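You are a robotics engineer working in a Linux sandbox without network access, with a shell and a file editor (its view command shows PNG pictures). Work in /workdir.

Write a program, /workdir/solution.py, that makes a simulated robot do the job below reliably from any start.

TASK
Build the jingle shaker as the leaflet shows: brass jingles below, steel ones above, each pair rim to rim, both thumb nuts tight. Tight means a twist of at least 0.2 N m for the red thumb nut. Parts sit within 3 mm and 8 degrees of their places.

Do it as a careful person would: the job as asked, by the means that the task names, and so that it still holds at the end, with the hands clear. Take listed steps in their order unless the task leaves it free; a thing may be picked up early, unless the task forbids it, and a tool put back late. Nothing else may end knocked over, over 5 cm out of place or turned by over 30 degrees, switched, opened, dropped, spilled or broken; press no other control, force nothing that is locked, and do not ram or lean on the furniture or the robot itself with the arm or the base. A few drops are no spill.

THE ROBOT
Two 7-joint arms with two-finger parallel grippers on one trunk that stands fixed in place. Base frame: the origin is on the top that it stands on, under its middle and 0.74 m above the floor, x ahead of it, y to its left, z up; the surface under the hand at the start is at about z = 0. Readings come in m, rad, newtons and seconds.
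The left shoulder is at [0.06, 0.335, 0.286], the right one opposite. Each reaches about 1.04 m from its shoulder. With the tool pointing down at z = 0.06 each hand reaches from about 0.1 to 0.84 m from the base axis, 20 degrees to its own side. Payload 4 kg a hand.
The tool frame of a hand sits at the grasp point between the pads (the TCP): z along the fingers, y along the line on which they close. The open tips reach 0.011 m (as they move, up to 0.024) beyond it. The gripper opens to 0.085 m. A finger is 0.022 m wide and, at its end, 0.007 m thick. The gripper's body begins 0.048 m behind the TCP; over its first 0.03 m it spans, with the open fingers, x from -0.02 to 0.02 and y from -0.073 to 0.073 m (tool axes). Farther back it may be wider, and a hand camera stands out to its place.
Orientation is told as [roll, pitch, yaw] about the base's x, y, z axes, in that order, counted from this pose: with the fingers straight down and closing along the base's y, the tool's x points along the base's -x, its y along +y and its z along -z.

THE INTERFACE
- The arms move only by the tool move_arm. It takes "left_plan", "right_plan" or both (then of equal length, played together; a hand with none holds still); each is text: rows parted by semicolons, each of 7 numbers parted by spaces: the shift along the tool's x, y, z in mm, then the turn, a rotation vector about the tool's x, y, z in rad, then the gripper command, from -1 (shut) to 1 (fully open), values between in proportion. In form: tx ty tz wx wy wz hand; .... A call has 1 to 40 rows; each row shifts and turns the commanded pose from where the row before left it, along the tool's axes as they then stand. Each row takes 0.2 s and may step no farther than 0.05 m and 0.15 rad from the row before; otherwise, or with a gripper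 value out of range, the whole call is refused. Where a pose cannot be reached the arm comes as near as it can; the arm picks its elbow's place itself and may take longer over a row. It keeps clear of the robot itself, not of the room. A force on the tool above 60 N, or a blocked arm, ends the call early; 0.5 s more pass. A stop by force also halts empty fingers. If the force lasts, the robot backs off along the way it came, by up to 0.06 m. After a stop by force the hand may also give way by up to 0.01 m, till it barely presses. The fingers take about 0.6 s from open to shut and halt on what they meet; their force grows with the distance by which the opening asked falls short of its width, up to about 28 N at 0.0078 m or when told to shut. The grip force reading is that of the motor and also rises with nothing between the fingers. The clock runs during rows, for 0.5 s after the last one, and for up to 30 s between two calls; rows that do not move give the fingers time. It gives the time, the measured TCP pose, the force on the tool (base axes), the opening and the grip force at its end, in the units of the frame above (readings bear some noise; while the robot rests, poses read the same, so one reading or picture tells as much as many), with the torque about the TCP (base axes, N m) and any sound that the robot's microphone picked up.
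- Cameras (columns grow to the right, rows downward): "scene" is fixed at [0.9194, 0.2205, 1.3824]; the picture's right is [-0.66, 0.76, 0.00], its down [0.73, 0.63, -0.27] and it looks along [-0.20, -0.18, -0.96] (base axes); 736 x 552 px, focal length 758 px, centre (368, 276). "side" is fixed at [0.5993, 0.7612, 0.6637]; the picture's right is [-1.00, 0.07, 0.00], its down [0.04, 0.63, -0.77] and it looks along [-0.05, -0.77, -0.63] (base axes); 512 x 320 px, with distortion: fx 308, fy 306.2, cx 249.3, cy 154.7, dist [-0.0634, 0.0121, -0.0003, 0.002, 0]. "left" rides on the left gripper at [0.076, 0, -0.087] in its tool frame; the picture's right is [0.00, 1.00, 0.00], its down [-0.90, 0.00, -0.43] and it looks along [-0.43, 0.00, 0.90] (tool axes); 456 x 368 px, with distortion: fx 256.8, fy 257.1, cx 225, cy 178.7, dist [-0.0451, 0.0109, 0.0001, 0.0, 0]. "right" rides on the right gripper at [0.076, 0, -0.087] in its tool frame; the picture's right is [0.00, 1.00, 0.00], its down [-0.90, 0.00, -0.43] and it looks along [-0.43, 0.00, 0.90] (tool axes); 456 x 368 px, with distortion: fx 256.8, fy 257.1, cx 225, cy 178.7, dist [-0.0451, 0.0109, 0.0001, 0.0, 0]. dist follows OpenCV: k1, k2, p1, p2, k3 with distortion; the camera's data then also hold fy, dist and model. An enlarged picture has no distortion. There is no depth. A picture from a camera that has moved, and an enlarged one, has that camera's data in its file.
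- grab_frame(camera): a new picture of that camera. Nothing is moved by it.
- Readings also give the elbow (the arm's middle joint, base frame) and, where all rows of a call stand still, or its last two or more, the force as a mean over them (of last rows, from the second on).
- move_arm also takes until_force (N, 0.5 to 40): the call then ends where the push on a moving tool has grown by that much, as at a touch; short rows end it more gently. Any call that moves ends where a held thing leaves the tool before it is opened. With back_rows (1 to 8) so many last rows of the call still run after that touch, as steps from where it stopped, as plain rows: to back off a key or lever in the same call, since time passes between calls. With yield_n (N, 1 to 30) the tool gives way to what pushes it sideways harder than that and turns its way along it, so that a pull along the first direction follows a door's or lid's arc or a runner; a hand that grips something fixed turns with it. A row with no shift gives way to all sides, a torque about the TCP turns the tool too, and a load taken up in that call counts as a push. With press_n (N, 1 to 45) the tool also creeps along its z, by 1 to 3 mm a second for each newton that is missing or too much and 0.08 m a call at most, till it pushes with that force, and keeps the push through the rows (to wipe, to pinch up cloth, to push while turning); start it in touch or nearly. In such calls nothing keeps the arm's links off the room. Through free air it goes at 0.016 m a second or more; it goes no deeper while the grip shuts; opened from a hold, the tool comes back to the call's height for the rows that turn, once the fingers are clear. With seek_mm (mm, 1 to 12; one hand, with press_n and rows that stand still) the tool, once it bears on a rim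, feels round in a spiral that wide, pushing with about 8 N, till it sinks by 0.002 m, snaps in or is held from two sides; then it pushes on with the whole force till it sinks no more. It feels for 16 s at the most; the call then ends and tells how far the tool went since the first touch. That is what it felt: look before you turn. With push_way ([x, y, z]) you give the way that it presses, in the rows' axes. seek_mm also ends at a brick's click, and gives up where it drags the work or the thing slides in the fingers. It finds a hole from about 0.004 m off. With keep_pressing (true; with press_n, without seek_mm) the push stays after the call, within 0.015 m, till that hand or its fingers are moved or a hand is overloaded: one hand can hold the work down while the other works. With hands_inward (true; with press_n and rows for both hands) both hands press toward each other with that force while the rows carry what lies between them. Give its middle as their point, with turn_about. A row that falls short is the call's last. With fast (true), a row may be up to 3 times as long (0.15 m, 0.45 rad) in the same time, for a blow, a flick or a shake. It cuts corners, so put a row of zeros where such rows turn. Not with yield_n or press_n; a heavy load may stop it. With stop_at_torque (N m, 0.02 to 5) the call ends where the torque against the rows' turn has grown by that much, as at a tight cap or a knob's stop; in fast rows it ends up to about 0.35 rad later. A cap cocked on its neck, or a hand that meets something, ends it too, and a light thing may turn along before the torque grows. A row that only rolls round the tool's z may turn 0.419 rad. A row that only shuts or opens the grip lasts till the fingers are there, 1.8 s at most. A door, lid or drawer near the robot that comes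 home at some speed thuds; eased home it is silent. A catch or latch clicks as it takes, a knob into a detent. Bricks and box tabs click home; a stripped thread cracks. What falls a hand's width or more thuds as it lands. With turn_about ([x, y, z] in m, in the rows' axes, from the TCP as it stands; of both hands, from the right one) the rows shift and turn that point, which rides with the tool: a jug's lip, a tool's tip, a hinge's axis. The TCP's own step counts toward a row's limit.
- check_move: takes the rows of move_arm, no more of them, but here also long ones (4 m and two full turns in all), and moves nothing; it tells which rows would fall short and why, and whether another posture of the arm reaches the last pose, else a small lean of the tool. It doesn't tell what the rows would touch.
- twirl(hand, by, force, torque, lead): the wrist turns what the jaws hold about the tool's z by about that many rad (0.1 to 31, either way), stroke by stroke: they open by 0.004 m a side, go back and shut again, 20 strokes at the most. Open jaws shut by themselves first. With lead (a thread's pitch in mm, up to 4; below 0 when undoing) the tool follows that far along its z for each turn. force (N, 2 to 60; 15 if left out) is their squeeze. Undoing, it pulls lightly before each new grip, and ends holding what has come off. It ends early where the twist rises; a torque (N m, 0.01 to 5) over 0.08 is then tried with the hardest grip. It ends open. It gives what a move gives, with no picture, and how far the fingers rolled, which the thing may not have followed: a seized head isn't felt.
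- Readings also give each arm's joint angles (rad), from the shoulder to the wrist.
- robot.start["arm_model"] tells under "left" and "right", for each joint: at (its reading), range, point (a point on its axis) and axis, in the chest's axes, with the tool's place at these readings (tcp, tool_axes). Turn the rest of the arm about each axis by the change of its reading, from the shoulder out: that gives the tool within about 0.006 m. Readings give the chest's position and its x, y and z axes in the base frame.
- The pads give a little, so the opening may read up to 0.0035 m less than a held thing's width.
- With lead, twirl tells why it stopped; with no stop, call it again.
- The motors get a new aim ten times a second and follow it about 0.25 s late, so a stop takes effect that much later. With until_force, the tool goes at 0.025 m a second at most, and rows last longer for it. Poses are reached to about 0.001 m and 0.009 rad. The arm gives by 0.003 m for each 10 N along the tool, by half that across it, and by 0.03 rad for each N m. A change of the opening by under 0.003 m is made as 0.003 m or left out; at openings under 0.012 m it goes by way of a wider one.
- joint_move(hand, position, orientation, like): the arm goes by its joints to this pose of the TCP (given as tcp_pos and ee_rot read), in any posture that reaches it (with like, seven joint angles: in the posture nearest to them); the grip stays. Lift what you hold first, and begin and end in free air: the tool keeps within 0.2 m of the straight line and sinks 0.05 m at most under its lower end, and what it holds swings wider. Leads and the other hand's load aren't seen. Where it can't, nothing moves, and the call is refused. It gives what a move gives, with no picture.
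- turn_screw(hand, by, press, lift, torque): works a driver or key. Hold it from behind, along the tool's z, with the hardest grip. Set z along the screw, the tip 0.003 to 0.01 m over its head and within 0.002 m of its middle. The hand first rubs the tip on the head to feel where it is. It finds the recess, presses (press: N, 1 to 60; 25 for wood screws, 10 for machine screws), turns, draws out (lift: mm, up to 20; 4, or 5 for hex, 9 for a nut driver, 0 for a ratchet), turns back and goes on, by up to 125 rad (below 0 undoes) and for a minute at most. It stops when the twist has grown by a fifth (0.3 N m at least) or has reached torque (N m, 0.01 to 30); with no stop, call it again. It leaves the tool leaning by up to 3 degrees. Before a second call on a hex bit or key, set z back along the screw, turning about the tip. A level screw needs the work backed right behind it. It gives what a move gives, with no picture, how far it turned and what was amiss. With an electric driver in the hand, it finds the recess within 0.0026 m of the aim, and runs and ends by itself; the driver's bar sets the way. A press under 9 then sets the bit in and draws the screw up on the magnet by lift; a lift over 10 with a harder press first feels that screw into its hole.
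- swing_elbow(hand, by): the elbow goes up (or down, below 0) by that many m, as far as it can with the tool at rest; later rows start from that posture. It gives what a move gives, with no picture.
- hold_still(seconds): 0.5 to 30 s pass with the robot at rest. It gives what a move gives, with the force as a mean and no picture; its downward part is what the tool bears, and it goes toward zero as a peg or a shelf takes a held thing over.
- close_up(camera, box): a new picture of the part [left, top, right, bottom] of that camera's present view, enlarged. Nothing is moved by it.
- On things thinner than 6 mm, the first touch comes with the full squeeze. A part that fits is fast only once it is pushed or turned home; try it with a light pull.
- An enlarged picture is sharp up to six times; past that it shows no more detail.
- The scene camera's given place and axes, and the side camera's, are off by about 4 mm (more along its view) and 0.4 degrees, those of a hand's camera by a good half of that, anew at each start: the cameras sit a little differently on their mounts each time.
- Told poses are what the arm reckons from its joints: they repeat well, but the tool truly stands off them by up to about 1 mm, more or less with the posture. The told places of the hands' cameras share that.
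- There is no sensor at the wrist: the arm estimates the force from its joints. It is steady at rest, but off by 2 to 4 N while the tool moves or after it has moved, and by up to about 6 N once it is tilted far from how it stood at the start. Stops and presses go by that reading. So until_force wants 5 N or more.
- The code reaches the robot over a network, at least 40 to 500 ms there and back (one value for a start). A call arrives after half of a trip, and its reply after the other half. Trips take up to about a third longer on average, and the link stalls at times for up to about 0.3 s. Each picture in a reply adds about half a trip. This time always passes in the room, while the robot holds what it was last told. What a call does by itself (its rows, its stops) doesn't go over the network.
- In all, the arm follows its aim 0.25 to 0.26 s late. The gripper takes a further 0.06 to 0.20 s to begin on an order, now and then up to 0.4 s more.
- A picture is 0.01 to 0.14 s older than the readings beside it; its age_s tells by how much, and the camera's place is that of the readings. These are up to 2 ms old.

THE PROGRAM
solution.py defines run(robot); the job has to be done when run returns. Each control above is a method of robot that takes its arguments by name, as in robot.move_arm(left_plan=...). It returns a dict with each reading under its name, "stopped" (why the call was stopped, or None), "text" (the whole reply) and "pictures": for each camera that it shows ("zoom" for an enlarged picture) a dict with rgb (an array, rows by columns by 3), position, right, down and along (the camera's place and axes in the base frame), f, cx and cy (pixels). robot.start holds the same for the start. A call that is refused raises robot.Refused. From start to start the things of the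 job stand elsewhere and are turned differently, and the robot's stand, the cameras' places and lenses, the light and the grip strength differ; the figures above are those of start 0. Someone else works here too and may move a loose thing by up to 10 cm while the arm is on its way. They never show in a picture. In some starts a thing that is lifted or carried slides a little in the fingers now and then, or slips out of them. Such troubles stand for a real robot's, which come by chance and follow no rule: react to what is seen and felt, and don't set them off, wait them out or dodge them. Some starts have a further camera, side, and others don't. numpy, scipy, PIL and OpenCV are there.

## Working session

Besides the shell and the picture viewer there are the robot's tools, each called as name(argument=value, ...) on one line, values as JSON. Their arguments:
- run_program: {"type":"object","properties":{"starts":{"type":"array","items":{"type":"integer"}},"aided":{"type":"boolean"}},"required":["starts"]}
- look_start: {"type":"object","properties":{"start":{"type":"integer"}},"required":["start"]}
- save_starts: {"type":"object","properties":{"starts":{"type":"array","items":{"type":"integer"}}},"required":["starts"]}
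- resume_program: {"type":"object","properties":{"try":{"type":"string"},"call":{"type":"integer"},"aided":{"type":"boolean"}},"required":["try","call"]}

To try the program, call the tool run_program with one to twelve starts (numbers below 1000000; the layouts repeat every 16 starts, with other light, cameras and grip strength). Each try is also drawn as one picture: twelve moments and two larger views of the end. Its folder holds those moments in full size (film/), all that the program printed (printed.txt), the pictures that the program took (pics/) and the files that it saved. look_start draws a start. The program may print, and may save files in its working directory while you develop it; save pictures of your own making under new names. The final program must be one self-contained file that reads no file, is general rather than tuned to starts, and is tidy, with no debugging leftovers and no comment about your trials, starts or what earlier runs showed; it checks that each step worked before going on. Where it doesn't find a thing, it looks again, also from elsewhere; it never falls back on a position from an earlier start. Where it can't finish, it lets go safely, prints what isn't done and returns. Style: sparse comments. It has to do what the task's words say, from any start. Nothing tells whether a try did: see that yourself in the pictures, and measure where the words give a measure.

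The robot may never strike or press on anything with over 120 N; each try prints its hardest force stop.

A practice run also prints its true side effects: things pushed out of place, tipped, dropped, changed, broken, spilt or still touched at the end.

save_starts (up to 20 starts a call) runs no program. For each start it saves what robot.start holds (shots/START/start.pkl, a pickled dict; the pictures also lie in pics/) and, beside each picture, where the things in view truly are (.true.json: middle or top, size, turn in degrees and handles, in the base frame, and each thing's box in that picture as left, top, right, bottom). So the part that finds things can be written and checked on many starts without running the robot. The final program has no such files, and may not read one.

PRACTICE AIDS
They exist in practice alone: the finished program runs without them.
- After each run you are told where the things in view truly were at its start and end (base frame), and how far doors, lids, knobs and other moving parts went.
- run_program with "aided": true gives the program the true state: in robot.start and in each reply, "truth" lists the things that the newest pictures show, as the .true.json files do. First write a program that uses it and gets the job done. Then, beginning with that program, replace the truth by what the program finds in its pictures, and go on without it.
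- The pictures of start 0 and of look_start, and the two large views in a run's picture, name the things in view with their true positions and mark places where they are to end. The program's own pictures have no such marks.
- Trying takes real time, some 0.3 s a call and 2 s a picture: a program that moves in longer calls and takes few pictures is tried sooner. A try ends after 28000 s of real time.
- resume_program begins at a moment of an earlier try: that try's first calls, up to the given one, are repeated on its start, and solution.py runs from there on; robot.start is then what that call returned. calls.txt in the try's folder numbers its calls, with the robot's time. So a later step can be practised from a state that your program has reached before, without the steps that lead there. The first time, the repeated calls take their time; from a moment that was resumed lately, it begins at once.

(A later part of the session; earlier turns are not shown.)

```bash
cd /workdir; ls; wc -l src/*; cat src/a_base.py src/b_view.py src/c_shapes.py
```

```text
build.py
c1.py
c2.py
dev.py
lib0.py
mont.py
pics
runs
shots
sol.py
solution.py
src
start0
t1.py
t2.py
t3.py
t4.py
vis.py
   80 src/a_base.py
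  156 src/b_view.py
  202 src/c_shapes.py
  150 src/d_arm.py
   76 src/e_locate.py
  125 src/f_survey.py
  106 src/g_plan.py
  194 src/h_bench.py
  391 src/i_job.py
   24 src/z_log.py
 1504 total
"""Builds the jingle shaker: finds each part by camera, threads it on its post and tightens the nuts."""

import contextlib
import copy
import functools
import itertools
from dataclasses import dataclass

import cv2
import numpy as np
from scipy import ndimage
from scipy.spatial.transform import Rotation

EYE3 = np.eye(3)
X, Y, UP = EYE3
FLAT = np.array([1.0, 1.0, 0.0])
DOWN = np.diag([-1.0, 1.0, -1.0])


class Setback(Exception):
    """A step did not work and may be tried again."""


def unit(v):
    v = np.asarray(v, float)
    return v / (np.linalg.norm(v, axis=-1, keepdims=True) + 1e-12)


def size(v):
    return float(np.linalg.norm(v))


def dot(a, b):
    return (a * b).sum(-1)


def over(value, limit, scale):
    """A penalty that grows as a value passes its limit."""
    return (np.maximum(value - limit, 0) / scale) ** 2


def turn(v):
    return Rotation.from_rotvec(v).as_matrix()


def rotvec(R):
    return Rotation.from_matrix(R).as_rotvec()


def swing(a, b):
    """The shortest rotation vector that takes direction a to b."""
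    axis = np.cross(a, b)
    return unit(axis) * np.arctan2(size(axis), a @ b)


def heading(a):
    return np.array([np.cos(a), np.sin(a), 0.0])


def bearing(v):
    return float(np.arctan2(v[1], v[0]))


def wrap(a):
    return (a + np.pi) % (2 * np.pi) - np.pi


def tool(yaw, pitch=0.0):
    """A hand's axes; a positive pitch raises its camera."""
    return turn(UP * yaw) @ turn(Y * pitch) @ DOWN


def yaw_and_lean(R):
    lean = swing(-UP, R[:, 2])
    return bearing(-turn(-lean) @ R[:, 0]), lean


def tip_reach(width):
    """How far the fingertips stand beyond the TCP."""
    return float(np.sqrt(0.0572 ** 2 - (width / 2 - 0.0053) ** 2) - 0.033)
class View:
    """A picture with its camera; `mount` is the camera's mounting error in its own axes."""

    def __init__(self, picture, mount=np.zeros(6)):
        self.rgb = np.asarray(picture["rgb"], np.float32)
        self.h, self.w = self.rgb.shape[:2]
        u, _, vt = np.linalg.svd(np.column_stack([picture["right"], picture["down"], picture["along"]]))
        self.told_p, self.told_R = np.array(picture["position"], float), u @ vt
        self.f = np.array([picture["f"], picture.get("fy", picture["f"])], float)
        self.c = np.array([picture["cx"], picture["cy"]], float) - 0.5
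        self.dist = np.array(picture.get("dist", np.zeros(5)), float)
        self.hidden = np.zeros((self.h, self.w), np.float32)
        self.remount(mount)

    def remount(self, mount):
        self.mount = np.array(mount, float)
        self.p = self.told_p + self.told_R @ mount[:3]
        self.R = self.told_R @ turn(mount[3:])

    def bend(self, q):
        if not self.dist.any():
            return q
        k1, k2, p1, p2, k3 = self.dist
        x, y = q[..., 0], q[..., 1]
        r = np.minimum(x * x + y * y, 2.0)
        return np.stack([x * k + 2 * p1 * x * y + p2 * (r + 2 * x * x),
                         y * k + 2 * p2 * x * y + p1 * (r + 2 * y * y)], -1)

    def px(self, points):
        q = (np.asarray(points, float) - self.p) @ self.R
        return self.bend(q[..., :2] / np.maximum(q[..., 2:], 1e-3)) * self.f + self.c

    def slopes(self, points):
        """Pixels moved per metre along each base axis, for each point."""
        return np.stack([self.px(points + 1e-5 * e) - self.px(points) for e in EYE3], -1) * 1e5

    def scale(self, point):
        return self.f[0] / max((point - self.p) @ self.R[:, 2], 1e-3)

    def slide(self, point, z):
        """Where the line of sight through a point is at height z."""
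        return self.p + (point - self.p) * (z - self.p[2]) / (point[2] - self.p[2])

    def sample(self, image, uv):
        flat = np.clip(uv, -1e4, 1e4).astype(np.float32).reshape(-1, 2)
        n = len(flat)
        flat = np.concatenate([flat, np.zeros((-n % 1024 or 1024, 2), np.float32)]).reshape(-1, 1024, 2)
        out = cv2.remap(image, flat, None, cv2.INTER_LINEAR, borderMode=cv2.BORDER_REPLICATE)
        return out.reshape(-1, *image.shape[2:])[:n].reshape(*uv.shape[:-1], *image.shape[2:])

    def shows(self, uv):
        inside = ((uv >= 2) & (uv <= [self.w - 3, self.h - 3])).all(-1)
        return inside & (self.sample(self.hidden, uv) < 0.5)

    def without(self, clouds):
        """The same view with the hull of each cloud of points masked out."""
        view = copy.copy(self)
        view.hidden = self.hidden.copy()
        for cloud in clouds:
            ahead = cloud[(cloud - self.p) @ self.R[:, 2] > 0.02]
            if len(ahead) > 2:
                hull = cv2.convexHull(np.clip(np.rint(self.px(ahead)), -2e4, 2e4).astype(np.int32))
                cv2.fillConvexPoly(view.hidden, hull, 1.0)
        return view

    def edge_maps(self):
        """Edge strength for eight directions of the edge's normal."""
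        smooth = cv2.GaussianBlur(self.rgb, (0, 0), 1.0)
        gx, gy = (cv2.Sobel(smooth, -1, *d, ksize=1) / 2 for d in ((1, 0), (0, 1)))
        raw = [contrast(gx * np.cos(a) + gy * np.sin(a), smooth) for a in np.arange(8, dtype=np.float32) * np.pi / 8]
        maps = [np.maximum(raw[k] - raw[k - 4] - 0.3, 0) for k in range(8)]
        maps = [cv2.GaussianBlur(m / (m + 2.0), (0, 0), 1.2) for m in maps]
        return np.array([m - 0.5 * cv2.blur(m, (15, 15)) for m in maps], np.float32)


def contrast(gradient, colour):
    shade = gradient.mean(-1, keepdims=True)
    return np.sqrt(shade[..., 0] ** 2 + 3 * ((gradient - shade) ** 2).sum(-1)) * 130 / (colour.mean(-1) + 40)


def project_edges(view, body):
    """A body's edge points that show in a view, with their pixels, slopes and normals."""
    points, tangents = body.edges(view.p)
    shown = view.shows(view.px(points))
    points, slopes = points[shown], view.slopes(points[shown])
    along = unit(np.einsum("nij,nj->ni", slopes, tangents[shown]))
    return points, view.px(points), slopes, along[:, ::-1] * [-1, 1]


def match(view, body, span, axes=EYE3):
    """The body shifted, along the first two axes, to where its edges lie best on the picture's."""
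    _, uv, slopes, normals = project_edges(view, body)
    if len(uv) < 20:
        return body.placed(score=0.0)
    ticks = np.linspace(-span, span, 2 * int(min(span * view.scale(body.p) / 1.5, 32)) + 3)
    grid = np.stack(np.meshgrid(ticks, ticks), -1).reshape(-1, 2)
    at = np.rint(uv[..., None] + slopes @ axes[:, :2] @ grid.T).astype(np.int32)
    direction = np.rint(np.arctan2(normals[:, 1], normals[:, 0]) * 8 / np.pi).astype(int) % 8
    hits = view.edge_maps[direction[:, None], np.clip(at[:, 1], 0, view.h - 1), np.clip(at[:, 0], 0, view.w - 1)]
    score = hits.mean(0) * (1 - 0.05 * (grid ** 2).sum(1) / span ** 2)
    return body.placed(body.p + axes[:, :2] @ grid[score.argmax()], score=float(score.max()))


def profiles(view, uv, normals, reach):
    """Edge strength along each normal, from -reach to reach pixels."""
    at = uv[:, None] + np.arange(-reach - 3, reach + 4)[None, :, None] * normals[:, None]
    along = (normals[:, ::-1] * [-1, 1])[:, None]
    colour = sum(view.sample(view.rgb, at + k * along) for k in (-2, -1, 0, 1, 2)) / 5
    gradient = ndimage.gaussian_filter1d(colour, 0.9, axis=1, order=1, mode="nearest")
    return (contrast(gradient, colour) * view.shows(at))[:, 3:-3]


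def peaks(strength, expected, width):
    """Offset and strength of the best edge near the expected offset."""
    reach = strength.shape[1] // 2
    offsets = np.arange(-reach, reach + 1)
    top = np.zeros_like(strength, bool)
    top[:, 1:-1] = (strength[:, 1:-1] > strength[:, :-2]) & (strength[:, 1:-1] >= strength[:, 2:])
    score = top * strength / (strength + 6) * np.exp(-0.5 * ((offsets - expected[:, None]) / width) ** 2)
    i, k = np.arange(len(strength)), np.clip(score.argmax(1), 1, 2 * reach - 1)
    a, b, c = strength[i, k - 1], strength[i, k], strength[i, k + 1]
    return offsets[k] + np.clip(0.5 * (a - c) / np.minimum(a - 2 * b + c, -1e-6), -0.5, 0.5), b * top[i, k]


def refine(views, body, shift, spin, axes=EYE3, widths=(3.0, 2.0, 1.5), remount=False):
    """Robust fit of a body's edges, its score being the share that is met.

    `shift` and `spin` tell how well the pose is known along and about the axes; with `remount`
    the camera's mounting is fitted as well."""
    sigma = np.r_[shift * np.ones(3), spin * np.ones(3), remount * np.repeat([0.003, 0.005], 3)]
    x, fitted, mount = np.zeros(12), body, views[0].mount
    for width in widths:
        strength, J = [], []
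        for view in views:
            points, uv, slopes, normals = project_edges(view, fitted)
            g = np.einsum("ni,nij->nj", normals, slopes)
            J.append(sigma * np.hstack([g @ axes, np.cross(points - fitted.p, g) @ axes,
                                        -g @ view.R, -np.cross(points - view.p, g) @ view.R]))
            strength.append(profiles(view, uv, normals, int(2.5 * width) + 3))
        strength, J, step = np.concatenate(strength), np.concatenate(J), np.zeros(12)
        if len(J) < 20:
            return body.placed(score=0.0)
        for _ in range(5):
            d, g = peaks(strength, J @ step, width)
            w = g / (g + 4) * np.maximum(1 - ((d - J @ step) / (1.5 * width)) ** 2, 0) ** 2
            step = np.linalg.solve(J.T @ (J * w[:, None]) + np.eye(12), J.T @ (w * d) - x)
        x += step
        change = x * sigma
        met = np.exp(-0.5 * (d - J @ step) ** 2) * np.clip(g - 1, 0, 1.5) / 1.5
        fitted = body.placed(body.p + axes @ change[:3], turn(axes @ change[3:6]) @ body.R, float(met.mean()))
        if remount:
            for view in views:
                view.remount(mount + change[6:])
    return fitted
# Sizes in metres. A part's origin is the middle of its upper face (of the flange, for a jingle);
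# the frame's is on the table under the middle pin, with x toward the handle.
PINS, BOLTS = (-0.056, 0.0, 0.056), (-0.108, 0.108)
PIN_TOP, BOLT_TOP, BAR_TOP, TRAY_TOP = 0.089, 0.101, 0.018, 0.009
CROWN = 0.0048


def across(v):
    return np.array([-v[1], v[0], 0.0])


def circle(centre, r, n, middle=0.0, half=np.pi):
    """Points and tangents of a level circle or arc; r may be a function of the angle."""
    def at(a):
        return centre + (r(a) if callable(r) else r) * np.hstack([np.cos(a), np.sin(a), 0 * a])
    angles = middle + half * (2 * (np.arange(n)[:, None] + 0.5) / n - 1)
    return at(angles), unit(at(angles + 1e-4) - at(angles))


def line(a, b, n):
    return a + (np.arange(n)[:, None] + 0.5) / n * (b - a), np.tile(unit(b - a), (n, 1))


def flanks(eye, top, length, r, n):
    """The two outline edges of an upright cylinder."""
    out = (eye - top) * FLAT
    s = r / max(size(out), 1.05 * r)
    sides = [top + r * (s * unit(out) + k * np.sqrt(1 - s * s) * across(unit(out))) for k in (-1, 1)]
    return [line(side, side - length * UP, n) for side in sides]


def jingle_edges(eye, crown):
    return [circle(0 * UP, 0.022, 56), circle(0 * UP, 0.0188, 40),
            circle(crown * UP, 0.0078, 28), circle(crown * UP, 0.0029, 14)]


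def barrel_edges(eye, length, r, bores):
    """Both ends of a cylinder; an end that faces the eye shows its whole rim and its bores."""
    edges = []
    for z, facing in ((0.0, eye[2] > 0.1 * size(eye)), (-length, eye[2] < -length - 0.1 * size(eye))):
        if facing:
            edges += [circle(z * UP, r, 60)] + [circle(z * UP, bore, 30) for bore in bores]
        else:
            edges.append(circle(z * UP, r, 24, bearing(eye), 1.3))
    return edges


def spacer_edges(eye):
    return barrel_edges(eye, 0.026, 0.01, [0.00425]) + flanks(eye, 0 * UP, 0.026, 0.01, 14)


def nut_edges(eye):
    return barrel_edges(eye, 0.0107, lambda a: np.minimum(0.01314 + 0.0005 * np.cos(10 * a), 0.0135),
                        [lambda a: 0.00326 + 0.00011 * np.cos(10 * a)])


def block_edges(eye, x0, x1, half, top, bottom, r, ends=(X, -X)):
    """The outline of a block whose edges are rounded with radius r."""
    edges = []
    for out in (Y, -Y, *ends):
        run, (lo, hi), off = (Y, (-half, half), max(out[0] * x0, out[0] * x1)) if out[0] else (X, (x0, x1), half)
        heights = [top - r] if eye @ out < off else [bottom + r] if r else [bottom, top]
        for z in heights:
            core = (off - r) * out + z * UP
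            normal = unit(np.cross(run, eye - core))
            edge = core + r * normal * np.sign(normal @ out)
            edges.append(line(edge + (lo + r + 0.002) * run, edge + (hi - r - 0.002) * run, int(8 + 130 * (hi - lo))))
    return edges


def rail_edges(eye):
    holes = [circle(s * X, 0.0035 if s in BOLTS else 0.0028, 16) for s in PINS + BOLTS]
    return holes + block_edges(eye, -0.125, 0.125, 0.016, 0.0, -0.01, 0.0)


def post_edges(eye, s):
    top, tip, r, taper = (BOLT_TOP, 0.002, 0.003, 0.0015) if s in BOLTS else (PIN_TOP, 0.0008, 0.002, 0.002)
    apex = s * X + top * UP
    shoulder = apex - taper * UP
    return ([circle(apex, tip, 24 if s in BOLTS else 8), circle(shoulder, r, 14, bearing(apex - eye), 1.35)]
            + flanks(eye, shoulder, 0.012, r, 8) + flanks(eye, shoulder - 0.012 * UP, 0.05, r, 10))


def frame_edges(eye):
    return (block_edges(eye, -0.125, 0.125, 0.023, BAR_TOP, 0.0, 0.003)
            + block_edges(eye, 0.125, 0.215, 0.014, BAR_TOP, 0.0, 0.007, [X])
            + [edge for s in PINS + BOLTS for edge in post_edges(eye, s)])


def lattice(lo, hi, counts=(2, 2, 2)):
    return np.array(list(itertools.product(*(np.linspace(a, b, n) for a, b, n in zip(lo, hi, counts)))))


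def balls(points, r):
    return np.column_stack([points, np.full(len(points), r)])


@dataclass
class Kind:
    edges: object
    half: tuple
    below: float
    above: float = 0.0
    grip: float = 0.0
    gap: float = 0.0


KINDS = {
    "cup": Kind(functools.partial(jingle_edges, crown=-CROWN), (0.022, 0.022), 0.0054, grip=0.0048, gap=0.012),
    "dome": Kind(functools.partial(jingle_edges, crown=CROWN), (0.022, 0.022), 0.0006, CROWN, grip=0.0048, gap=0.012),
    "spacer": Kind(spacer_edges, (0.01, 0.01), 0.026, grip=0.012, gap=0.014),
    "nut": Kind(nut_edges, (0.0135, 0.0135), 0.015, grip=0.010, gap=0.012),
    "rail": Kind(rail_edges, (0.125, 0.016), 0.01, grip=0.0095, gap=0.014),
    "frame": Kind(frame_edges, (0.125, 0.023), 0.0, BAR_TOP),
}


class Body:
    """A rigid thing and its pose; the frame's `stack` holds the parts on it, in its own axes."""

    def __init__(self, kind, p, R=EYE3, colour=None):
        self.kind, self.colour, self.score, self.checked = kind, colour, 0.0, False
        self.p, self.R, self.stack = np.array(p, float), R, []

    @property
    def shape(self):
        return KINDS[self.kind]

    @property
    def tilt(self):
        return size(swing(UP, self.R[:, 2]))

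    @property
    def middle(self):
        return self.world(UP * (self.shape.above - self.shape.below) / 2)

    def placed(self, p=None, R=None, score=None):
        body = copy.copy(self)
        body.p, body.R = self.p if p is None else p, self.R if R is None else R
        body.score = self.score if score is None else score
        return body

    def carried(self, p, R):
        """This body's pose in the base frame, given that it is told in the axes at p, R."""
        return self.placed(p + R @ self.p, R @ self.R)

    def within(self, p, R):
        return self.placed((self.p - p) @ R, R.T @ self.R)

    def world(self, points):
        return self.p + points @ self.R.T

    def bounds(self):
        return np.r_[-np.array(self.shape.half), -self.shape.below], np.r_[self.shape.half, self.shape.above]

    def hull(self, margin=0.0):
        lo, hi = self.bounds()
        if self.kind in ("rail", "frame"):
            return self.world(lattice(lo - margin, hi + margin, (12, 2, 2)))
        return self.world(np.vstack([circle(z * UP, hi[0] + margin, 16)[0] for z in (lo[2] - margin, hi[2] + margin)]))

    def edges(self, eye):
        eye = (eye - self.p) @ self.R
        points, tangents = (np.concatenate(each) for each in zip(*self.shape.edges(eye)))
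        seen = np.ones(len(points), bool)
        for part in self.stack:
            near, far = np.sort([(part.p + corner - points) / (eye - points + 1e-12) for corner in part.bounds()], 0)
            seen &= np.maximum(near.max(1), 0) > far.min(1)
        return self.world(points[seen]), tangents[seen] @ self.R.T

    def spheres(self):
        """Spheres that fill the body, as rows of centre and radius."""
        if self.kind == "frame":
            local = np.vstack([balls(lattice([-0.116, -0.014, 0.009], [0.116, 0.014, 0.009], (24, 3, 1)), 0.009),
                               balls(lattice([0.13, -0.005, 0.009], [0.206, 0.005, 0.009], (9, 2, 1)), 0.009)]
                              + [balls(line(s * X + BAR_TOP * UP, s * X + top * UP, 14)[0], 0.003)
                                 for posts, top in ((PINS, PIN_TOP), (BOLTS, BOLT_TOP)) for s in posts]
                              + [part.spheres() for part in self.stack])
        elif self.kind == "rail":
            local = balls(lattice([-0.12, -0.011, -0.005], [0.12, 0.011, -0.005], (25, 3, 1)), 0.005)
        elif self.kind == "spacer":
            local = balls(lattice(-0.019 * UP, -0.007 * UP, (1, 1, 3)), 0.0105)
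        elif self.kind == "nut":
            local = balls(circle(-0.006 * UP, 0.0075, 8)[0], 0.0065)
        else:
            local = balls(np.vstack([circle(0 * UP, 0.02, 16)[0], circle(0 * UP, 0.009, 6)[0]]), 0.002)
        return np.column_stack([self.world(local[:, :3]), local[:, 3]])


def hand_boxes(width):
    """Low and high corners of boxes round the hand, in tool axes; the fingers come first."""
    y, tip = width / 2, tip_reach(width)
    finger = np.array([[[-0.011, y, tip - 0.038], [0.011, y + 0.008, tip]],
                       [[-0.009, y + 0.007, tip - 0.03], [0.009, y + 0.014, tip - 0.013]],
                       [[-0.009, y + 0.003, tip - 0.044], [0.009, y + 0.024, tip - 0.028]],
                       [[-0.02, y + 0.003, tip - 0.06], [0.02, y + 0.033, tip - 0.042]]])
    other = np.sort(finger * [1, -1, 1], axis=1)
    return np.vstack([finger, other, [[[-0.02, -0.07, -0.085], [0.02, 0.07, -0.048]],
                                      [[-0.038, -0.045, -0.16], [0.038, 0.045, -0.078]],
                                      [[-0.046, -0.046, -0.35], [0.046, 0.046, -0.16]],
                                      [[0.03, -0.024, -0.135], [0.112, 0.024, -0.076]],
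                                      [[0.03, -0.048, -0.19], [0.085, 0.048, -0.145]]]])
```

```bash
cd /workdir; cat src/d_arm.py src/e_locate.py
```

```text
class Arm:
    UPPER, FORE, WRIST = 0.4208, 0.3143, 0.3095

    def __init__(self, robot, name):
        self.robot, self.name = robot, name
        self.side = 1.0 if name == "left" else -1.0
        self.shoulder = np.array([0.06, 0.335 * self.side, 0.286])
        self.mount, self.lens, self.held = np.zeros(6), None, None
        self.read(robot.start)
        self.opening = self.width
        self.rebase()

    def read(self, reply):
        self.p = np.array(reply[self.name + "_tcp_pos"], float)
        self.R = Rotation.from_euler("xyz", reply[self.name + "_ee_rot"]).as_matrix() @ DOWN
        self.force = np.array(reply[self.name + "_contact_force"], float)
        self.torque = np.array(reply[self.name + "_wrist_torque"], float)
        self.joints = np.array(reply[self.name + "_joint angles"], float)
        self.elbow = np.array(reply[self.name + "_elbow"], float)
        self.width = float(reply[self.name + "_width"])
        self.squeeze = float(reply[self.name + "_grip_force"])
        self.stopped = reply.get("stopped")

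    def rebase(self):
        """The robot's commanded pose is never told, so it is tracked here from the last known one."""
        self.aim_p, self.aim_R, self.samples = self.p.copy(), self.R.copy(), 1

    def posture(self, p, R):
        """For poses with the elbow upright: the wrist's distance, the elbow, and the last three joints' turn."""
        reach = p - self.WRIST * R[..., 2] - self.shoulder
        d = np.linalg.norm(reach, axis=-1, keepdims=True)
        hinge = unit(np.cross(UP, reach))
        along = (self.UPPER ** 2 - self.FORE ** 2 + d * d) / (2 * d)
        elbow = (along * reach + np.sqrt(np.maximum(self.UPPER ** 2 - along ** 2, 0)) * np.cross(reach, hinge)) / d
        forearm = unit(reach - elbow)
        axis = np.cross(forearm, R[..., 2])
        twist = np.arctan2(dot(forearm, np.cross(hinge, axis)), dot(hinge, axis))
        bend = np.arccos(np.clip(dot(forearm, R[..., 2]), -1, 1))
        roll = np.arctan2(dot(R[..., 2], np.cross(axis, R[..., 1])), -dot(axis, R[..., 1]))
        return d[..., 0], self.shoulder + elbow, twist, bend, roll

    def roll(self, p, R):
        return float(self.posture(p, R)[4])

    def strain(self, p, R):
        """How awkward poses are for the arm."""
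        d, _, twist, bend, roll = self.posture(p, R)
        return (over(d, 0.67, 0.03) + over(d, 0.715, 0.003) + over(-d, -0.36, 0.06) + over(-d, -0.27, 0.005)
                + over(np.abs(roll), 1.2, 0.6) + over(np.abs(roll), 2.1, 0.1) + over(np.abs(twist), 1.3, 0.25)
                + over(bend, 1.85, 0.05) + over(-bend, -0.4, 0.1))

    def spheres(self, p=None, R=None):
        """Spheres round the arm as it stands, or as it would stand at a pose."""
        p, R, elbow = (self.p, self.R, self.elbow) if p is None else (p, R, self.posture(p, R)[1])
        joints = [self.shoulder * FLAT, self.shoulder, elbow, p - self.WRIST * R[:, 2], p - 0.03 * R[:, 2]]
        links = np.vstack([line(a, b, 10)[0] for a, b in zip(joints, joints[1:])])
        camera = p + np.array([[0.08, 0, -0.105], [0.05, 0, -0.165]]) @ R.T
        return np.vstack([balls(links, 0.055), balls(camera, 0.045)])

    def outline(self):
        """Clouds of points whose hulls cover the arm, for the picture of another camera."""
        cube = lattice(-np.ones(3), np.ones(3))
        return self.fingers(0.008, None) + [ball[:3] + 0.9 * ball[3] * cube for ball in self.spheres()[:36]]

    def fingers(self, margin=0.0004, boxes=9):
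        return [self.p + lattice(lo - margin, hi + margin, (3, 3, 3)) @ self.R.T
                for lo, hi in hand_boxes(self.width)[:boxes]]

    def photo(self, point=None, radius=0.0):
        """A picture from the hand, enlarged to a radius round a point if one is given."""
        if point is None or self.lens is None:
            reply = self.robot.grab_frame(camera=self.name)
            view = View(reply["pictures"][self.name], self.mount)
            self.lens = view, self.p.copy(), self.R.copy()
        if point is not None:
            lens, p, R = self.lens
            lens.remount(self.mount)
            there, full = p + R @ ((point - self.p) @ self.R), np.array([lens.w, lens.h])
            half = full / 2 * np.clip(2 * radius * lens.scale(there) / lens.h, 1 / 6, 1)
            middle = np.clip(lens.px(there), half, full - half)
            box = [int(round(v)) for v in np.r_[middle - half, middle + half]]
            view = View(self.robot.close_up(camera=self.name, box=box)["pictures"]["zoom"], self.mount)
        LOG.view(self, view)  # dev
        return view.without(self.fingers())

    def path(self, start, end, step, angle=0.14):
        """Poses from start to end, rolling the way that keeps the last joint off its ends."""
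        (p0, R0), (p1, R1) = start, end
        (yaw0, lean0), (yaw1, lean1) = yaw_and_lean(R0), yaw_and_lean(R1)
        roll0, joint = self.roll(p0, R0), -self.side * self.joints[6]
        if size(p0 - self.aim_p) < 1e-9 and abs(roll0) > 2.0:
            roll0 = joint + wrap(roll0 - joint)
        sweep = wrap(yaw1 - yaw0)
        if size(p1 - p0) > 0.02 or abs(sweep) > 0.3:
            sweep += 2 * np.pi * round((self.roll(p1, R1) - roll0 - sweep) / (2 * np.pi))
        n = int(max(1, np.ceil(size(p1 - p0) / step), np.ceil((abs(sweep) + size(lean1 - lean0)) / angle)))
        return [(p0 + t * (p1 - p0), turn(lean0 + t * (lean1 - lean0)) @ tool(yaw0 + t * sweep))
                for t in np.arange(1, n + 1) / n]

    def rows(self, poses):
        p0, R0, out = self.aim_p, self.aim_R, []
        grip = np.clip(self.opening / 0.0425 - 1, -1, 1)
        for p, R in poses:
            out.append("%.3f %.3f %.3f %.6f %.6f %.6f %.4f" % (*(1000 * R0.T @ (p - p0)), *rotvec(R0.T @ R), grip))
            p0, R0 = p, R
        return {self.name + "_plan": ";".join(out)}

    def can_reach(self, *stops):
        poses = [(self.aim_p, self.aim_R)]
        for stop in stops:
            poses += self.path(poses[-1], stop, 0.15, 0.6)
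        try:
            return "every row is in reach" in self.robot.check_move(**self.rows(poses[1:]))["text"]
        except self.robot.Refused:
            return False

    def play(self, poses, touch=False, **options):
        """Runs the poses as rows; without `touch`, anything that stops the arm is a setback."""
        for k in range(0, len(poses), 40):
            reply = self.robot.move_arm(**self.rows(poses[k:k + 40]), **options)
            self.read(reply)
            self.aim_p, self.aim_R = poses[k:k + 40][-1]
            miss, twist = self.p - self.aim_p, rotvec(self.R @ self.aim_R.T)
            astray = size(miss) > (0.015 if touch else 0.006) or size(twist) > 0.05
            LOG.move(self, reply, miss, twist)  # dev
            if self.stopped or astray or "commanded pose" in reply["text"] or "out of reach" in reply["text"]:
                self.rebase()
                if touch and self.stopped and "left the tool" not in self.stopped:
                    return
                raise Setback(self.stopped or "the %s arm did not get where it was sent" % self.name)
            if self.held and self.width < grip_width(self.held) - 0.005:
                raise Setback("the %s slipped out" % self.held.kind)
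            if not touch:
                self.samples += 1
                self.aim_p = self.aim_p + max(0.25, 1 / self.samples) * miss
                self.aim_R = turn(max(0.15, 1 / self.samples) * twist) @ self.aim_R

    def go(self, p, R=None, step=0.04, rest=0, **options):
        end = np.array(p, float), self.aim_R if R is None else R
        self.play(self.path((self.aim_p, self.aim_R), end, step) + [end] * rest, **options)

    def settle(self, p, R, step=0.02, within=0.0004, angle=0.02):
        for _ in range(5):
            self.go(p, R, step, rest=1)
            if size((self.p - p) * [1, 1, 0.4]) < within and size(rotvec(self.R @ R.T)) < angle:
                return

    def jaws(self, opening):
        self.opening = opening
        self.play([(self.aim_p, self.aim_R)] * 3, touch=True)
COLOUR_KINDS = {"brass": ("cup", "dome"), "steel": ("cup", "dome"), "black": ("spacer",), "red": ("nut",),
                "yellow": ("rail",), "green": ("rail",)}
ON_TABLE = dict(shift=[0.002, 0.002, 1e-6], spin=[1e-6, 1e-6, 0.01])


def best(bodies):
    return max(bodies, key=lambda body: body.score)


def guesses(view, rough, leaning):
    """Poses in which a part may rest on the line of sight to its rough place."""
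    for kind in COLOUR_KINDS[rough.colour]:
        if kind == "rail":
            leans = [a * X for a in (-0.4, 0.4)] + [a * Y for a in (-0.15, -0.07, 0.07, 0.15)] if leaning else [0 * X]
            turns = [rough.R @ turn(UP * a) @ turn(lean) for a in np.arange(-7, 8) * 0.012 for lean in leans]
        else:
            leans = [a * heading(b) for a in (0.25, 0.5) for b in np.arange(8) * np.pi / 4] if leaning else [0 * X]
            if kind == ("nut" if leaning else "spacer"):
                leans += [np.pi / 2 * heading(b) for b in np.arange(16) * np.pi / 16]
            turns = [body.R for lean in leans for body in spins(Body(kind, 0 * UP, turn(lean)))]
        for R, floor in itertools.product(turns, (0.0, TRAY_TOP) + (() if kind in ("nut", "spacer") else (0.021,))):
            body = Body(kind, 0 * UP, R, rough.colour)
            height = floor + body.middle[2] - body.hull()[:, 2].min()
            yield body.placed(view.slide(rough.middle, height) - body.middle)


def fit_part(views, part):
    spin = [0.1, 0.03, 0.02] if part.kind == "rail" else [0.08, 0.08, 0.2 * (part.kind == "nut")]
    return refine(views, part, 0.002, spin, part.R, (5.0, 3.0, 2.0, 1.5))


def locate(view, rough, span):
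    """The pose of the part that shows near a rough place."""
    found = []
    for leaning in (False, True):
        matches = sorted((match(view, body, span) for body in guesses(view, rough, leaning)), key=lambda m: -m.score)
        found += [fit_part([view], body) for body in matches[:5]]
        if best(found).score > 0.6:
            break
    return best(found)


def paint_of(view, part):
    """The colour that a jingle or rail shows; other parts come in one colour only."""
    if part.kind in ("nut", "spacer"):
        return part.colour
    uv = view.px(part.world(lattice([-0.6, -0.6, 0], [0.6, 0.6, 0], (12, 12, 1)) * np.r_[part.shape.half, 0]))
    r, g, b = np.log(view.sample(view.rgb, uv[view.shows(uv)]) + 4).T
    if part.kind == "rail":
        return "green" if np.median(g - r) > 0.15 else "yellow"
    return "brass" if np.median(r - b) > 0.45 else "steel"


def spins(part):
    return [part.placed(R=part.R @ turn(UP * a)) for a in ((0, 0.21, 0.42) if part.kind == "nut" else (0,))]


def find_again(view, part, span):
    return best(fit_part([view], match(view, guess, span)) for guess in spins(part))


def find_held(view, part, R):
    """The pose of a part between the pads of a hand with axes R; it may have slid or swung there."""
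    axes = np.column_stack([np.cross(R[:, 1], part.R[:, 2]), R[:, 1], part.R[:, 2]])
    spin = [0.03, 0.06, {"nut": 0.2, "rail": 0.01}.get(part.kind, 0.0)]

    def fit(guess):
        return refine([view], guess, [0.002, 0.001, 0.002], spin, axes, (5.0, 3.0, 2.0, 1.5))

    found = best(fit(match(view, guess, 0.002, R)) for guess in spins(part))
    if found.score < 0.65:
        step = 0.04 if part.kind == "rail" else 0.15
        swung = (guess.placed(R=turn(a * step * R[:, 1]) @ guess.R) for guess in spins(part) for a in range(-5, 6))
        matches = sorted((match(view, guess, 0.012, R[:, [0, 2, 1]]) for guess in swung), key=lambda m: -m.score)
        found = best([found] + [fit(guess) for guess in matches[:4]])
    return found
```

```bash
cd /workdir; cat src/f_survey.py src/g_plan.py
```

```text
CELL = 0.0025
GRID = np.stack(np.meshgrid(np.arange(-0.1, 1.0, CELL), np.arange(-0.75, 0.75, CELL), indexing="ij"), -1)
LEAFLET = np.array([[-0.17 * t, y, z] for t in np.linspace(0, 1, 12) for y in np.linspace(-0.21, 0.21, 16)
                    for z in (0.27 * t, 0.0)])


def colour_maps(view):
    """Which pixels have which colour, after balancing on the green table."""
    rgb = cv2.GaussianBlur(view.rgb, (0, 0), 0.7)
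    r, g, b = np.moveaxis(np.log(rgb + 4), -1, 0)
    table = (g - r > 0.08) & (g - r < 0.33) & (g - b > -0.1) & (g - b < 0.3) & (g > 4)
    if table.mean() > 0.03:
        cast = [np.median((g - r)[table]) - 0.2, 0.0, np.median((g - b)[table]) - 0.125]
        rgb = rgb * np.exp(np.array(cast) + np.log(140) - np.median(g[table])).astype(np.float32)
    h, s, v = cv2.split(cv2.cvtColor(rgb, cv2.COLOR_RGB2HSV))
    r, g, b = cv2.split(rgb)
    chroma = np.hypot(1.8 * (g - r), (r + g) / 2 - b) / (v + 10)
    around = cv2.medianBlur(np.clip(v, 1, 255).astype(np.uint8), 51)
    dark = np.clip((0.9 - v / around) / 0.25, 0, 1) * np.clip((0.38 - chroma) / 0.12, 0, 1)
    return {"red": ((h < 14) | (h > 335)) & (s > 0.25) & (v > 40),
            "brass": (h > 36) & (h < 70) & (s > 0.56),
            "yellow": (h > 42) & (h < 70) & (s > 0.2),
            "green": ((g - r > 38) | (s > 0.33) & (v > 60)) & (h > 100) & (h < 165),
            "table": (h > 100) & (h < 190) & (s > 0.1) & (s < 0.36),
            "black": np.maximum(dark, (chroma < 0.16) & (g - r < 12) & (b > r - 6) & (v < 170)),
            "steel": (v >= 95) & ((s < 0.12) | (s < 0.3) & (h > 185) & (h < 300)),
            "white": (v > 120) & (s < 0.22) & ((h < 100) | (h > 190) | (s < 0.08))}


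def stencil(reach, yaw):
    ticks = np.arange(-int(reach / CELL), int(reach / CELL) + 1) * CELL
    x, y = np.meshgrid(ticks, ticks, indexing="ij")
    return x * np.cos(yaw) + y * np.sin(yaw), y * np.cos(yaw) - x * np.sin(yaw)


def slab(x, y, x0, x1, half):
    return (x > x0) & (x < x1) & (np.abs(y) < half)


class Chart:
    """A view's colours laid out on the table, where templates are tried."""

    def __init__(self, view, z=0.02):
        self.view, self.z = view, z
        self.uv = view.px(np.dstack([GRID, np.full(GRID.shape[:2], z)]))
        self.seen = view.shows(self.uv).astype(np.float32)
        self.maps = {name: view.sample(m.astype(np.float32), self.uv) for name, m in colour_maps(view).items()}

    def share(self, colour, region, seen):
        """For each cell, how much of the region round it has a colour; what isn't seen counts a little against."""
        kernel = region.astype(np.float32) / region.sum()
        return (cv2.filter2D(colour * seen, -1, kernel, borderType=cv2.BORDER_CONSTANT)
                / (0.15 + 0.85 * cv2.filter2D(seen, -1, kernel, borderType=cv2.BORDER_CONSTANT)))

    def seen_without(self, clouds):
        return self.view.without(clouds).shows(self.uv).astype(np.float32)

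    def best_pose(self, score, yaws, allowed=1.0):
        top = (-1.0, None, None)
        for yaw in yaws:
            scores = score(yaw) * allowed
            cell = np.unravel_index(scores.argmax(), scores.shape)
            if scores[cell] > top[0]:
                top = float(scores[cell]), np.r_[GRID[cell], self.z], yaw
        return top

    def search(self, score, period, allowed):
        yaw = self.best_pose(score, np.arange(0, period, 0.12), allowed)[2]
        return self.best_pose(score, yaw + np.arange(-3, 4) * 0.025, allowed)

    def leaflet(self, towards):
        """The score of the leaflet's lower edge, and points on the card and its foot."""
        white, table = self.maps["white"], self.maps["table"]

        def score(yaw):
            x, y = stencil(0.26, yaw)
            facing = (towards[:2] - GRID) @ heading(yaw)[:2] > 0.6 * np.linalg.norm(towards[:2] - GRID, axis=-1)
            return facing * (self.share(white - table, slab(x, y, -0.04, 0, 0.21), self.seen)
                             + self.share(table - white, slab(x, y, -0.04, 0.03, 0.24) & ~slab(x, y, -1, 0, 0.21),
                                          self.seen)) / 2
        value, p, yaw = self.search(score, 2 * np.pi, 1.0)
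        return value, p * FLAT + LEAFLET @ turn(UP * yaw).T

    def frame(self, allowed):
        red, table = self.maps["red"], self.maps["table"]

        def score(yaw):
            x, y = stencil(0.23, yaw)
            return (self.share(red, slab(x, y, 0.13, 0.212, 0.012), self.seen)
                    - self.share(red, slab(x, y, 0.1, 0.23, 0.03) & ~slab(x, y, 0.125, 0.218, 0.018), self.seen)
                    + self.share(1 - table - red, slab(x, y, -0.123, 0.123, 0.021), self.seen)
                    - self.share(1 - table, slab(x, y, -0.14, 0.22, 0.04) & ~slab(x, y, -0.128, 1, 0.027), self.seen) / 2) / 2
        value, p, yaw = self.search(score, 2 * np.pi, allowed)
        return Body("frame", p * FLAT, turn(UP * yaw)).placed(score=value)

    def rails(self, colour, allowed, clouds):
        paint, seen = self.maps[colour], self.seen_without(clouds)

        def score(yaw):
            x, y = stencil(0.145, yaw)
            return (self.share(paint, slab(x, y, -0.124, 0.124, 0.015), seen)
                    - self.share(paint, slab(x, y, -0.14, 0.14, 0.03) & ~slab(x, y, -0.13, 0.13, 0.02), seen))
        value, p, yaw = self.search(score, np.pi, allowed)
        return [Body("rail", p + 0.005 * UP, turn(UP * yaw), colour).placed(score=value)] if value > 0.4 else []

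    def discs(self, colour, allowed, clouds):
        part = Body(COLOUR_KINDS[colour][0], 0 * UP, EYE3, colour)
        r, paint, seen = part.shape.half[0], self.maps[colour], self.seen_without(clouds)
        d = np.hypot(*stencil(0.04, 0))
        inner = self.share(paint * seen, d < r, np.ones_like(seen))
        scores = allowed * (inner - self.share(paint, (d > r + 0.008) & (d < r + 0.016), seen))
        scores, found = cv2.GaussianBlur(scores.astype(np.float32), (0, 0), 1.0), []
        while scores.max() > 0.3 and len(found) < 10:
            cell = np.unravel_index(scores.argmax(), scores.shape)
            found.append(part.placed(np.r_[GRID[cell], self.z] - part.middle, score=float(scores[cell])))
            scores[np.linalg.norm(GRID - GRID[cell], axis=-1) < r + 0.01] = 0
        return found

    def table(self):
        """The cells within the hull of the table's green."""
        green = ndimage.binary_opening(self.maps["table"] * self.seen > 0.5, iterations=3)
        labels, count = ndimage.label(green)
        areas = np.bincount(labels.ravel())
        cells = np.argwhere(green & (areas[labels] > 0.1 * areas[1:].max())) if count else np.zeros((1, 2))
        return cv2.fillConvexPoly(np.zeros(green.shape, np.uint8), cv2.convexHull(cells[:, ::-1].astype(np.int32)), 1) > 0
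SAFE = 0.117
HOPELESS = 40.0
CAMERA = np.array([0.075, 0.0, -0.087])


def crowding(p, R, boxes, obstacles, margin=0.004):
    """A penalty for hand poses that come within a margin of obstacle spheres."""
    lo, hi = p.min(0) - 0.42, p.max(0) + 0.42
    obstacles = obstacles[((obstacles[:, :3] > lo) & (obstacles[:, :3] < hi)).all(1)].astype(np.float32)
    local = (obstacles[None, :, :3] - p[:, None].astype(np.float32)) @ R.astype(np.float32)
    gap = np.full(local.shape[:2], 1.0, np.float32)
    for lo, hi in boxes.astype(np.float32):
        out = np.abs(local - (lo + hi) / 2) - (hi - lo) / 2
        x, y, z = np.moveaxis(out, -1, 0)
        outside = np.sqrt(np.maximum(x, 0) ** 2 + np.maximum(y, 0) ** 2 + np.maximum(z, 0) ** 2)
        gap = np.minimum(gap, outside + np.minimum(np.maximum(np.maximum(x, y), z), 0))
    return 4 * over(obstacles[:, 3] - gap, -margin, margin).max(1, initial=0.0)


def gap_between(a, b):
    return float((np.linalg.norm(a[:, None, :3] - b[:, :3], axis=-1) - a[:, 3:] - b[:, 3]).min())


def lowest(R, boxes):
    """How far the lowest corner of the boxes lies under the TCP."""
    return -(np.vstack([lattice(lo, hi) for lo, hi in boxes]) @ R[..., 2, :].T).min(0)


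def envelope(width, held=None):
    if held is None:
        return hand_boxes(width)
    hull = held.hull()
    return np.vstack([hand_boxes(width), [[hull.min(0), hull.max(0)]]])


def grip_width(part):
    return 2 * part.shape.half[1]


def holding(part, pitch, offset=0.0):
    """The part in tool axes when it is gripped with the hand pitched against it."""
    R, pad = tool(0.0, pitch).T, min(part.shape.grip, 0.006)
    if lies_flat(part):
        return part.placed(np.array([-0.0105 * np.sign(pitch), 0.0, tip_reach(0.045) - 0.0006]), R)
    depth = part.shape.grip - pad + (0.004 if part.kind == "spacer" and abs(pitch) > 0.4 else 0.0)
    return part.placed((tip_reach(grip_width(part)) - pad) * UP + R @ [offset, 0.0, depth], R)


def alike(part):
    """Poses in which a part would look and lie the same."""
    if part.kind == "rail":
        return [part, part.placed(R=part.R @ turn(np.pi * UP))]
    ends = [part]
    if part.kind == "spacer" and part.tilt > 1.0:
        ends.append(part.placed(part.world(-0.026 * UP), part.R @ turn(np.pi * X)))
    poses = []
    for end in ends:
        axis = end.R[:, 2]
        y = unit(np.cross(UP, axis)) if end.tilt > 0.1 else unit(np.cross(axis, end.R[:, 0]))
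        R = np.column_stack([np.cross(y, axis), y, axis])
        poses += [end.placed(R=R @ turn(UP * a)) for a in np.arange(24) * np.pi / 12]
    return poses


def hand_pose(part, hold):
    R = part.R @ hold.R.T
    return part.p - R @ hold.p, R


def floor_under(part):
    return TRAY_TOP if part.hull()[:, 2].min() > 0.0055 else 0.0


def lies_flat(part):
    """Whether this is a dome whose rim is so low that only the pads' corners can catch it."""
    return part.kind == "dome" and part.tilt < 0.08 and part.p[2] - floor_under(part) < 0.003


def rank(arm, poses, hold, opening, obstacles, floor, taking=False, steady=0.1):
    """Cost and hand pose for the best of a part's poses; the hand is raised to keep its fingers off the floor."""
    p, R = (np.array(each) for each in zip(*(hand_pose(pose, hold) for pose in poses)))
    boxes = hand_boxes(opening)
    lift = np.maximum(floor + 0.0015 + lowest(R, hand_boxes(grip_width(hold))[:8]) - p[:, 2], 0)
    p = p + lift[:, None] * UP
    above = p + UP * np.maximum(SAFE + lowest(R, envelope(opening, hold)) - p[:, 2], 0.02)[:, None]
    cost = (np.maximum(arm.strain(p, R), arm.strain(above, R))
            + crowding(p + (0.001 if taking else 0.004) * UP, R, boxes, obstacles)
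            + taking * over(lift, 0, 0.003) + over(lowest(R, boxes[8:]) - p[:, 2], -0.02, 0.003)
            + over(np.abs(R[:, 2, 1]), 0.05, 0.3) + 0.1 * np.abs(arm.posture(p, R)[4]))
    k = np.argmin(cost + steady * Rotation.from_matrix(R @ arm.aim_R.T).magnitude())
    return float(cost[k]), p[k], R[k]


def vantage(arm, target, distance, obstacles, roll=None):
    """A pose from which the hand's camera sees a target, a little aslant."""
    poses, cost = [], []
    for yaw, pitch, aside in itertools.product(np.arange(16) * np.pi / 8, (0.0, 0.15, 0.4, -0.2), (0.0, 0.3)):
        R = tool(yaw, pitch)
        p = target - R @ (CAMERA + distance * np.array([-np.sin(0.445 - aside), 0.0, np.cos(0.445 - aside)]))
        poses.append((np.r_[p[:2], max(p[2], SAFE + 0.03)], R))
        cost.append(2 * abs(pitch) + aside + over(-abs(0.445 - aside - pitch), -0.25, 0.1))
    p, R = (np.array(each) for each in zip(*poses))
    rolls = arm.posture(p, R)[4]
    cost = np.array(cost) + arm.strain(p, R) + crowding(p, R, envelope(arm.opening, arm.held), obstacles, 0.02)
    cost += 0.3 * np.abs(rolls) if roll is None else 4 * (rolls - roll) ** 2
    return float(cost.min()), *poses[cost.argmin()]
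```

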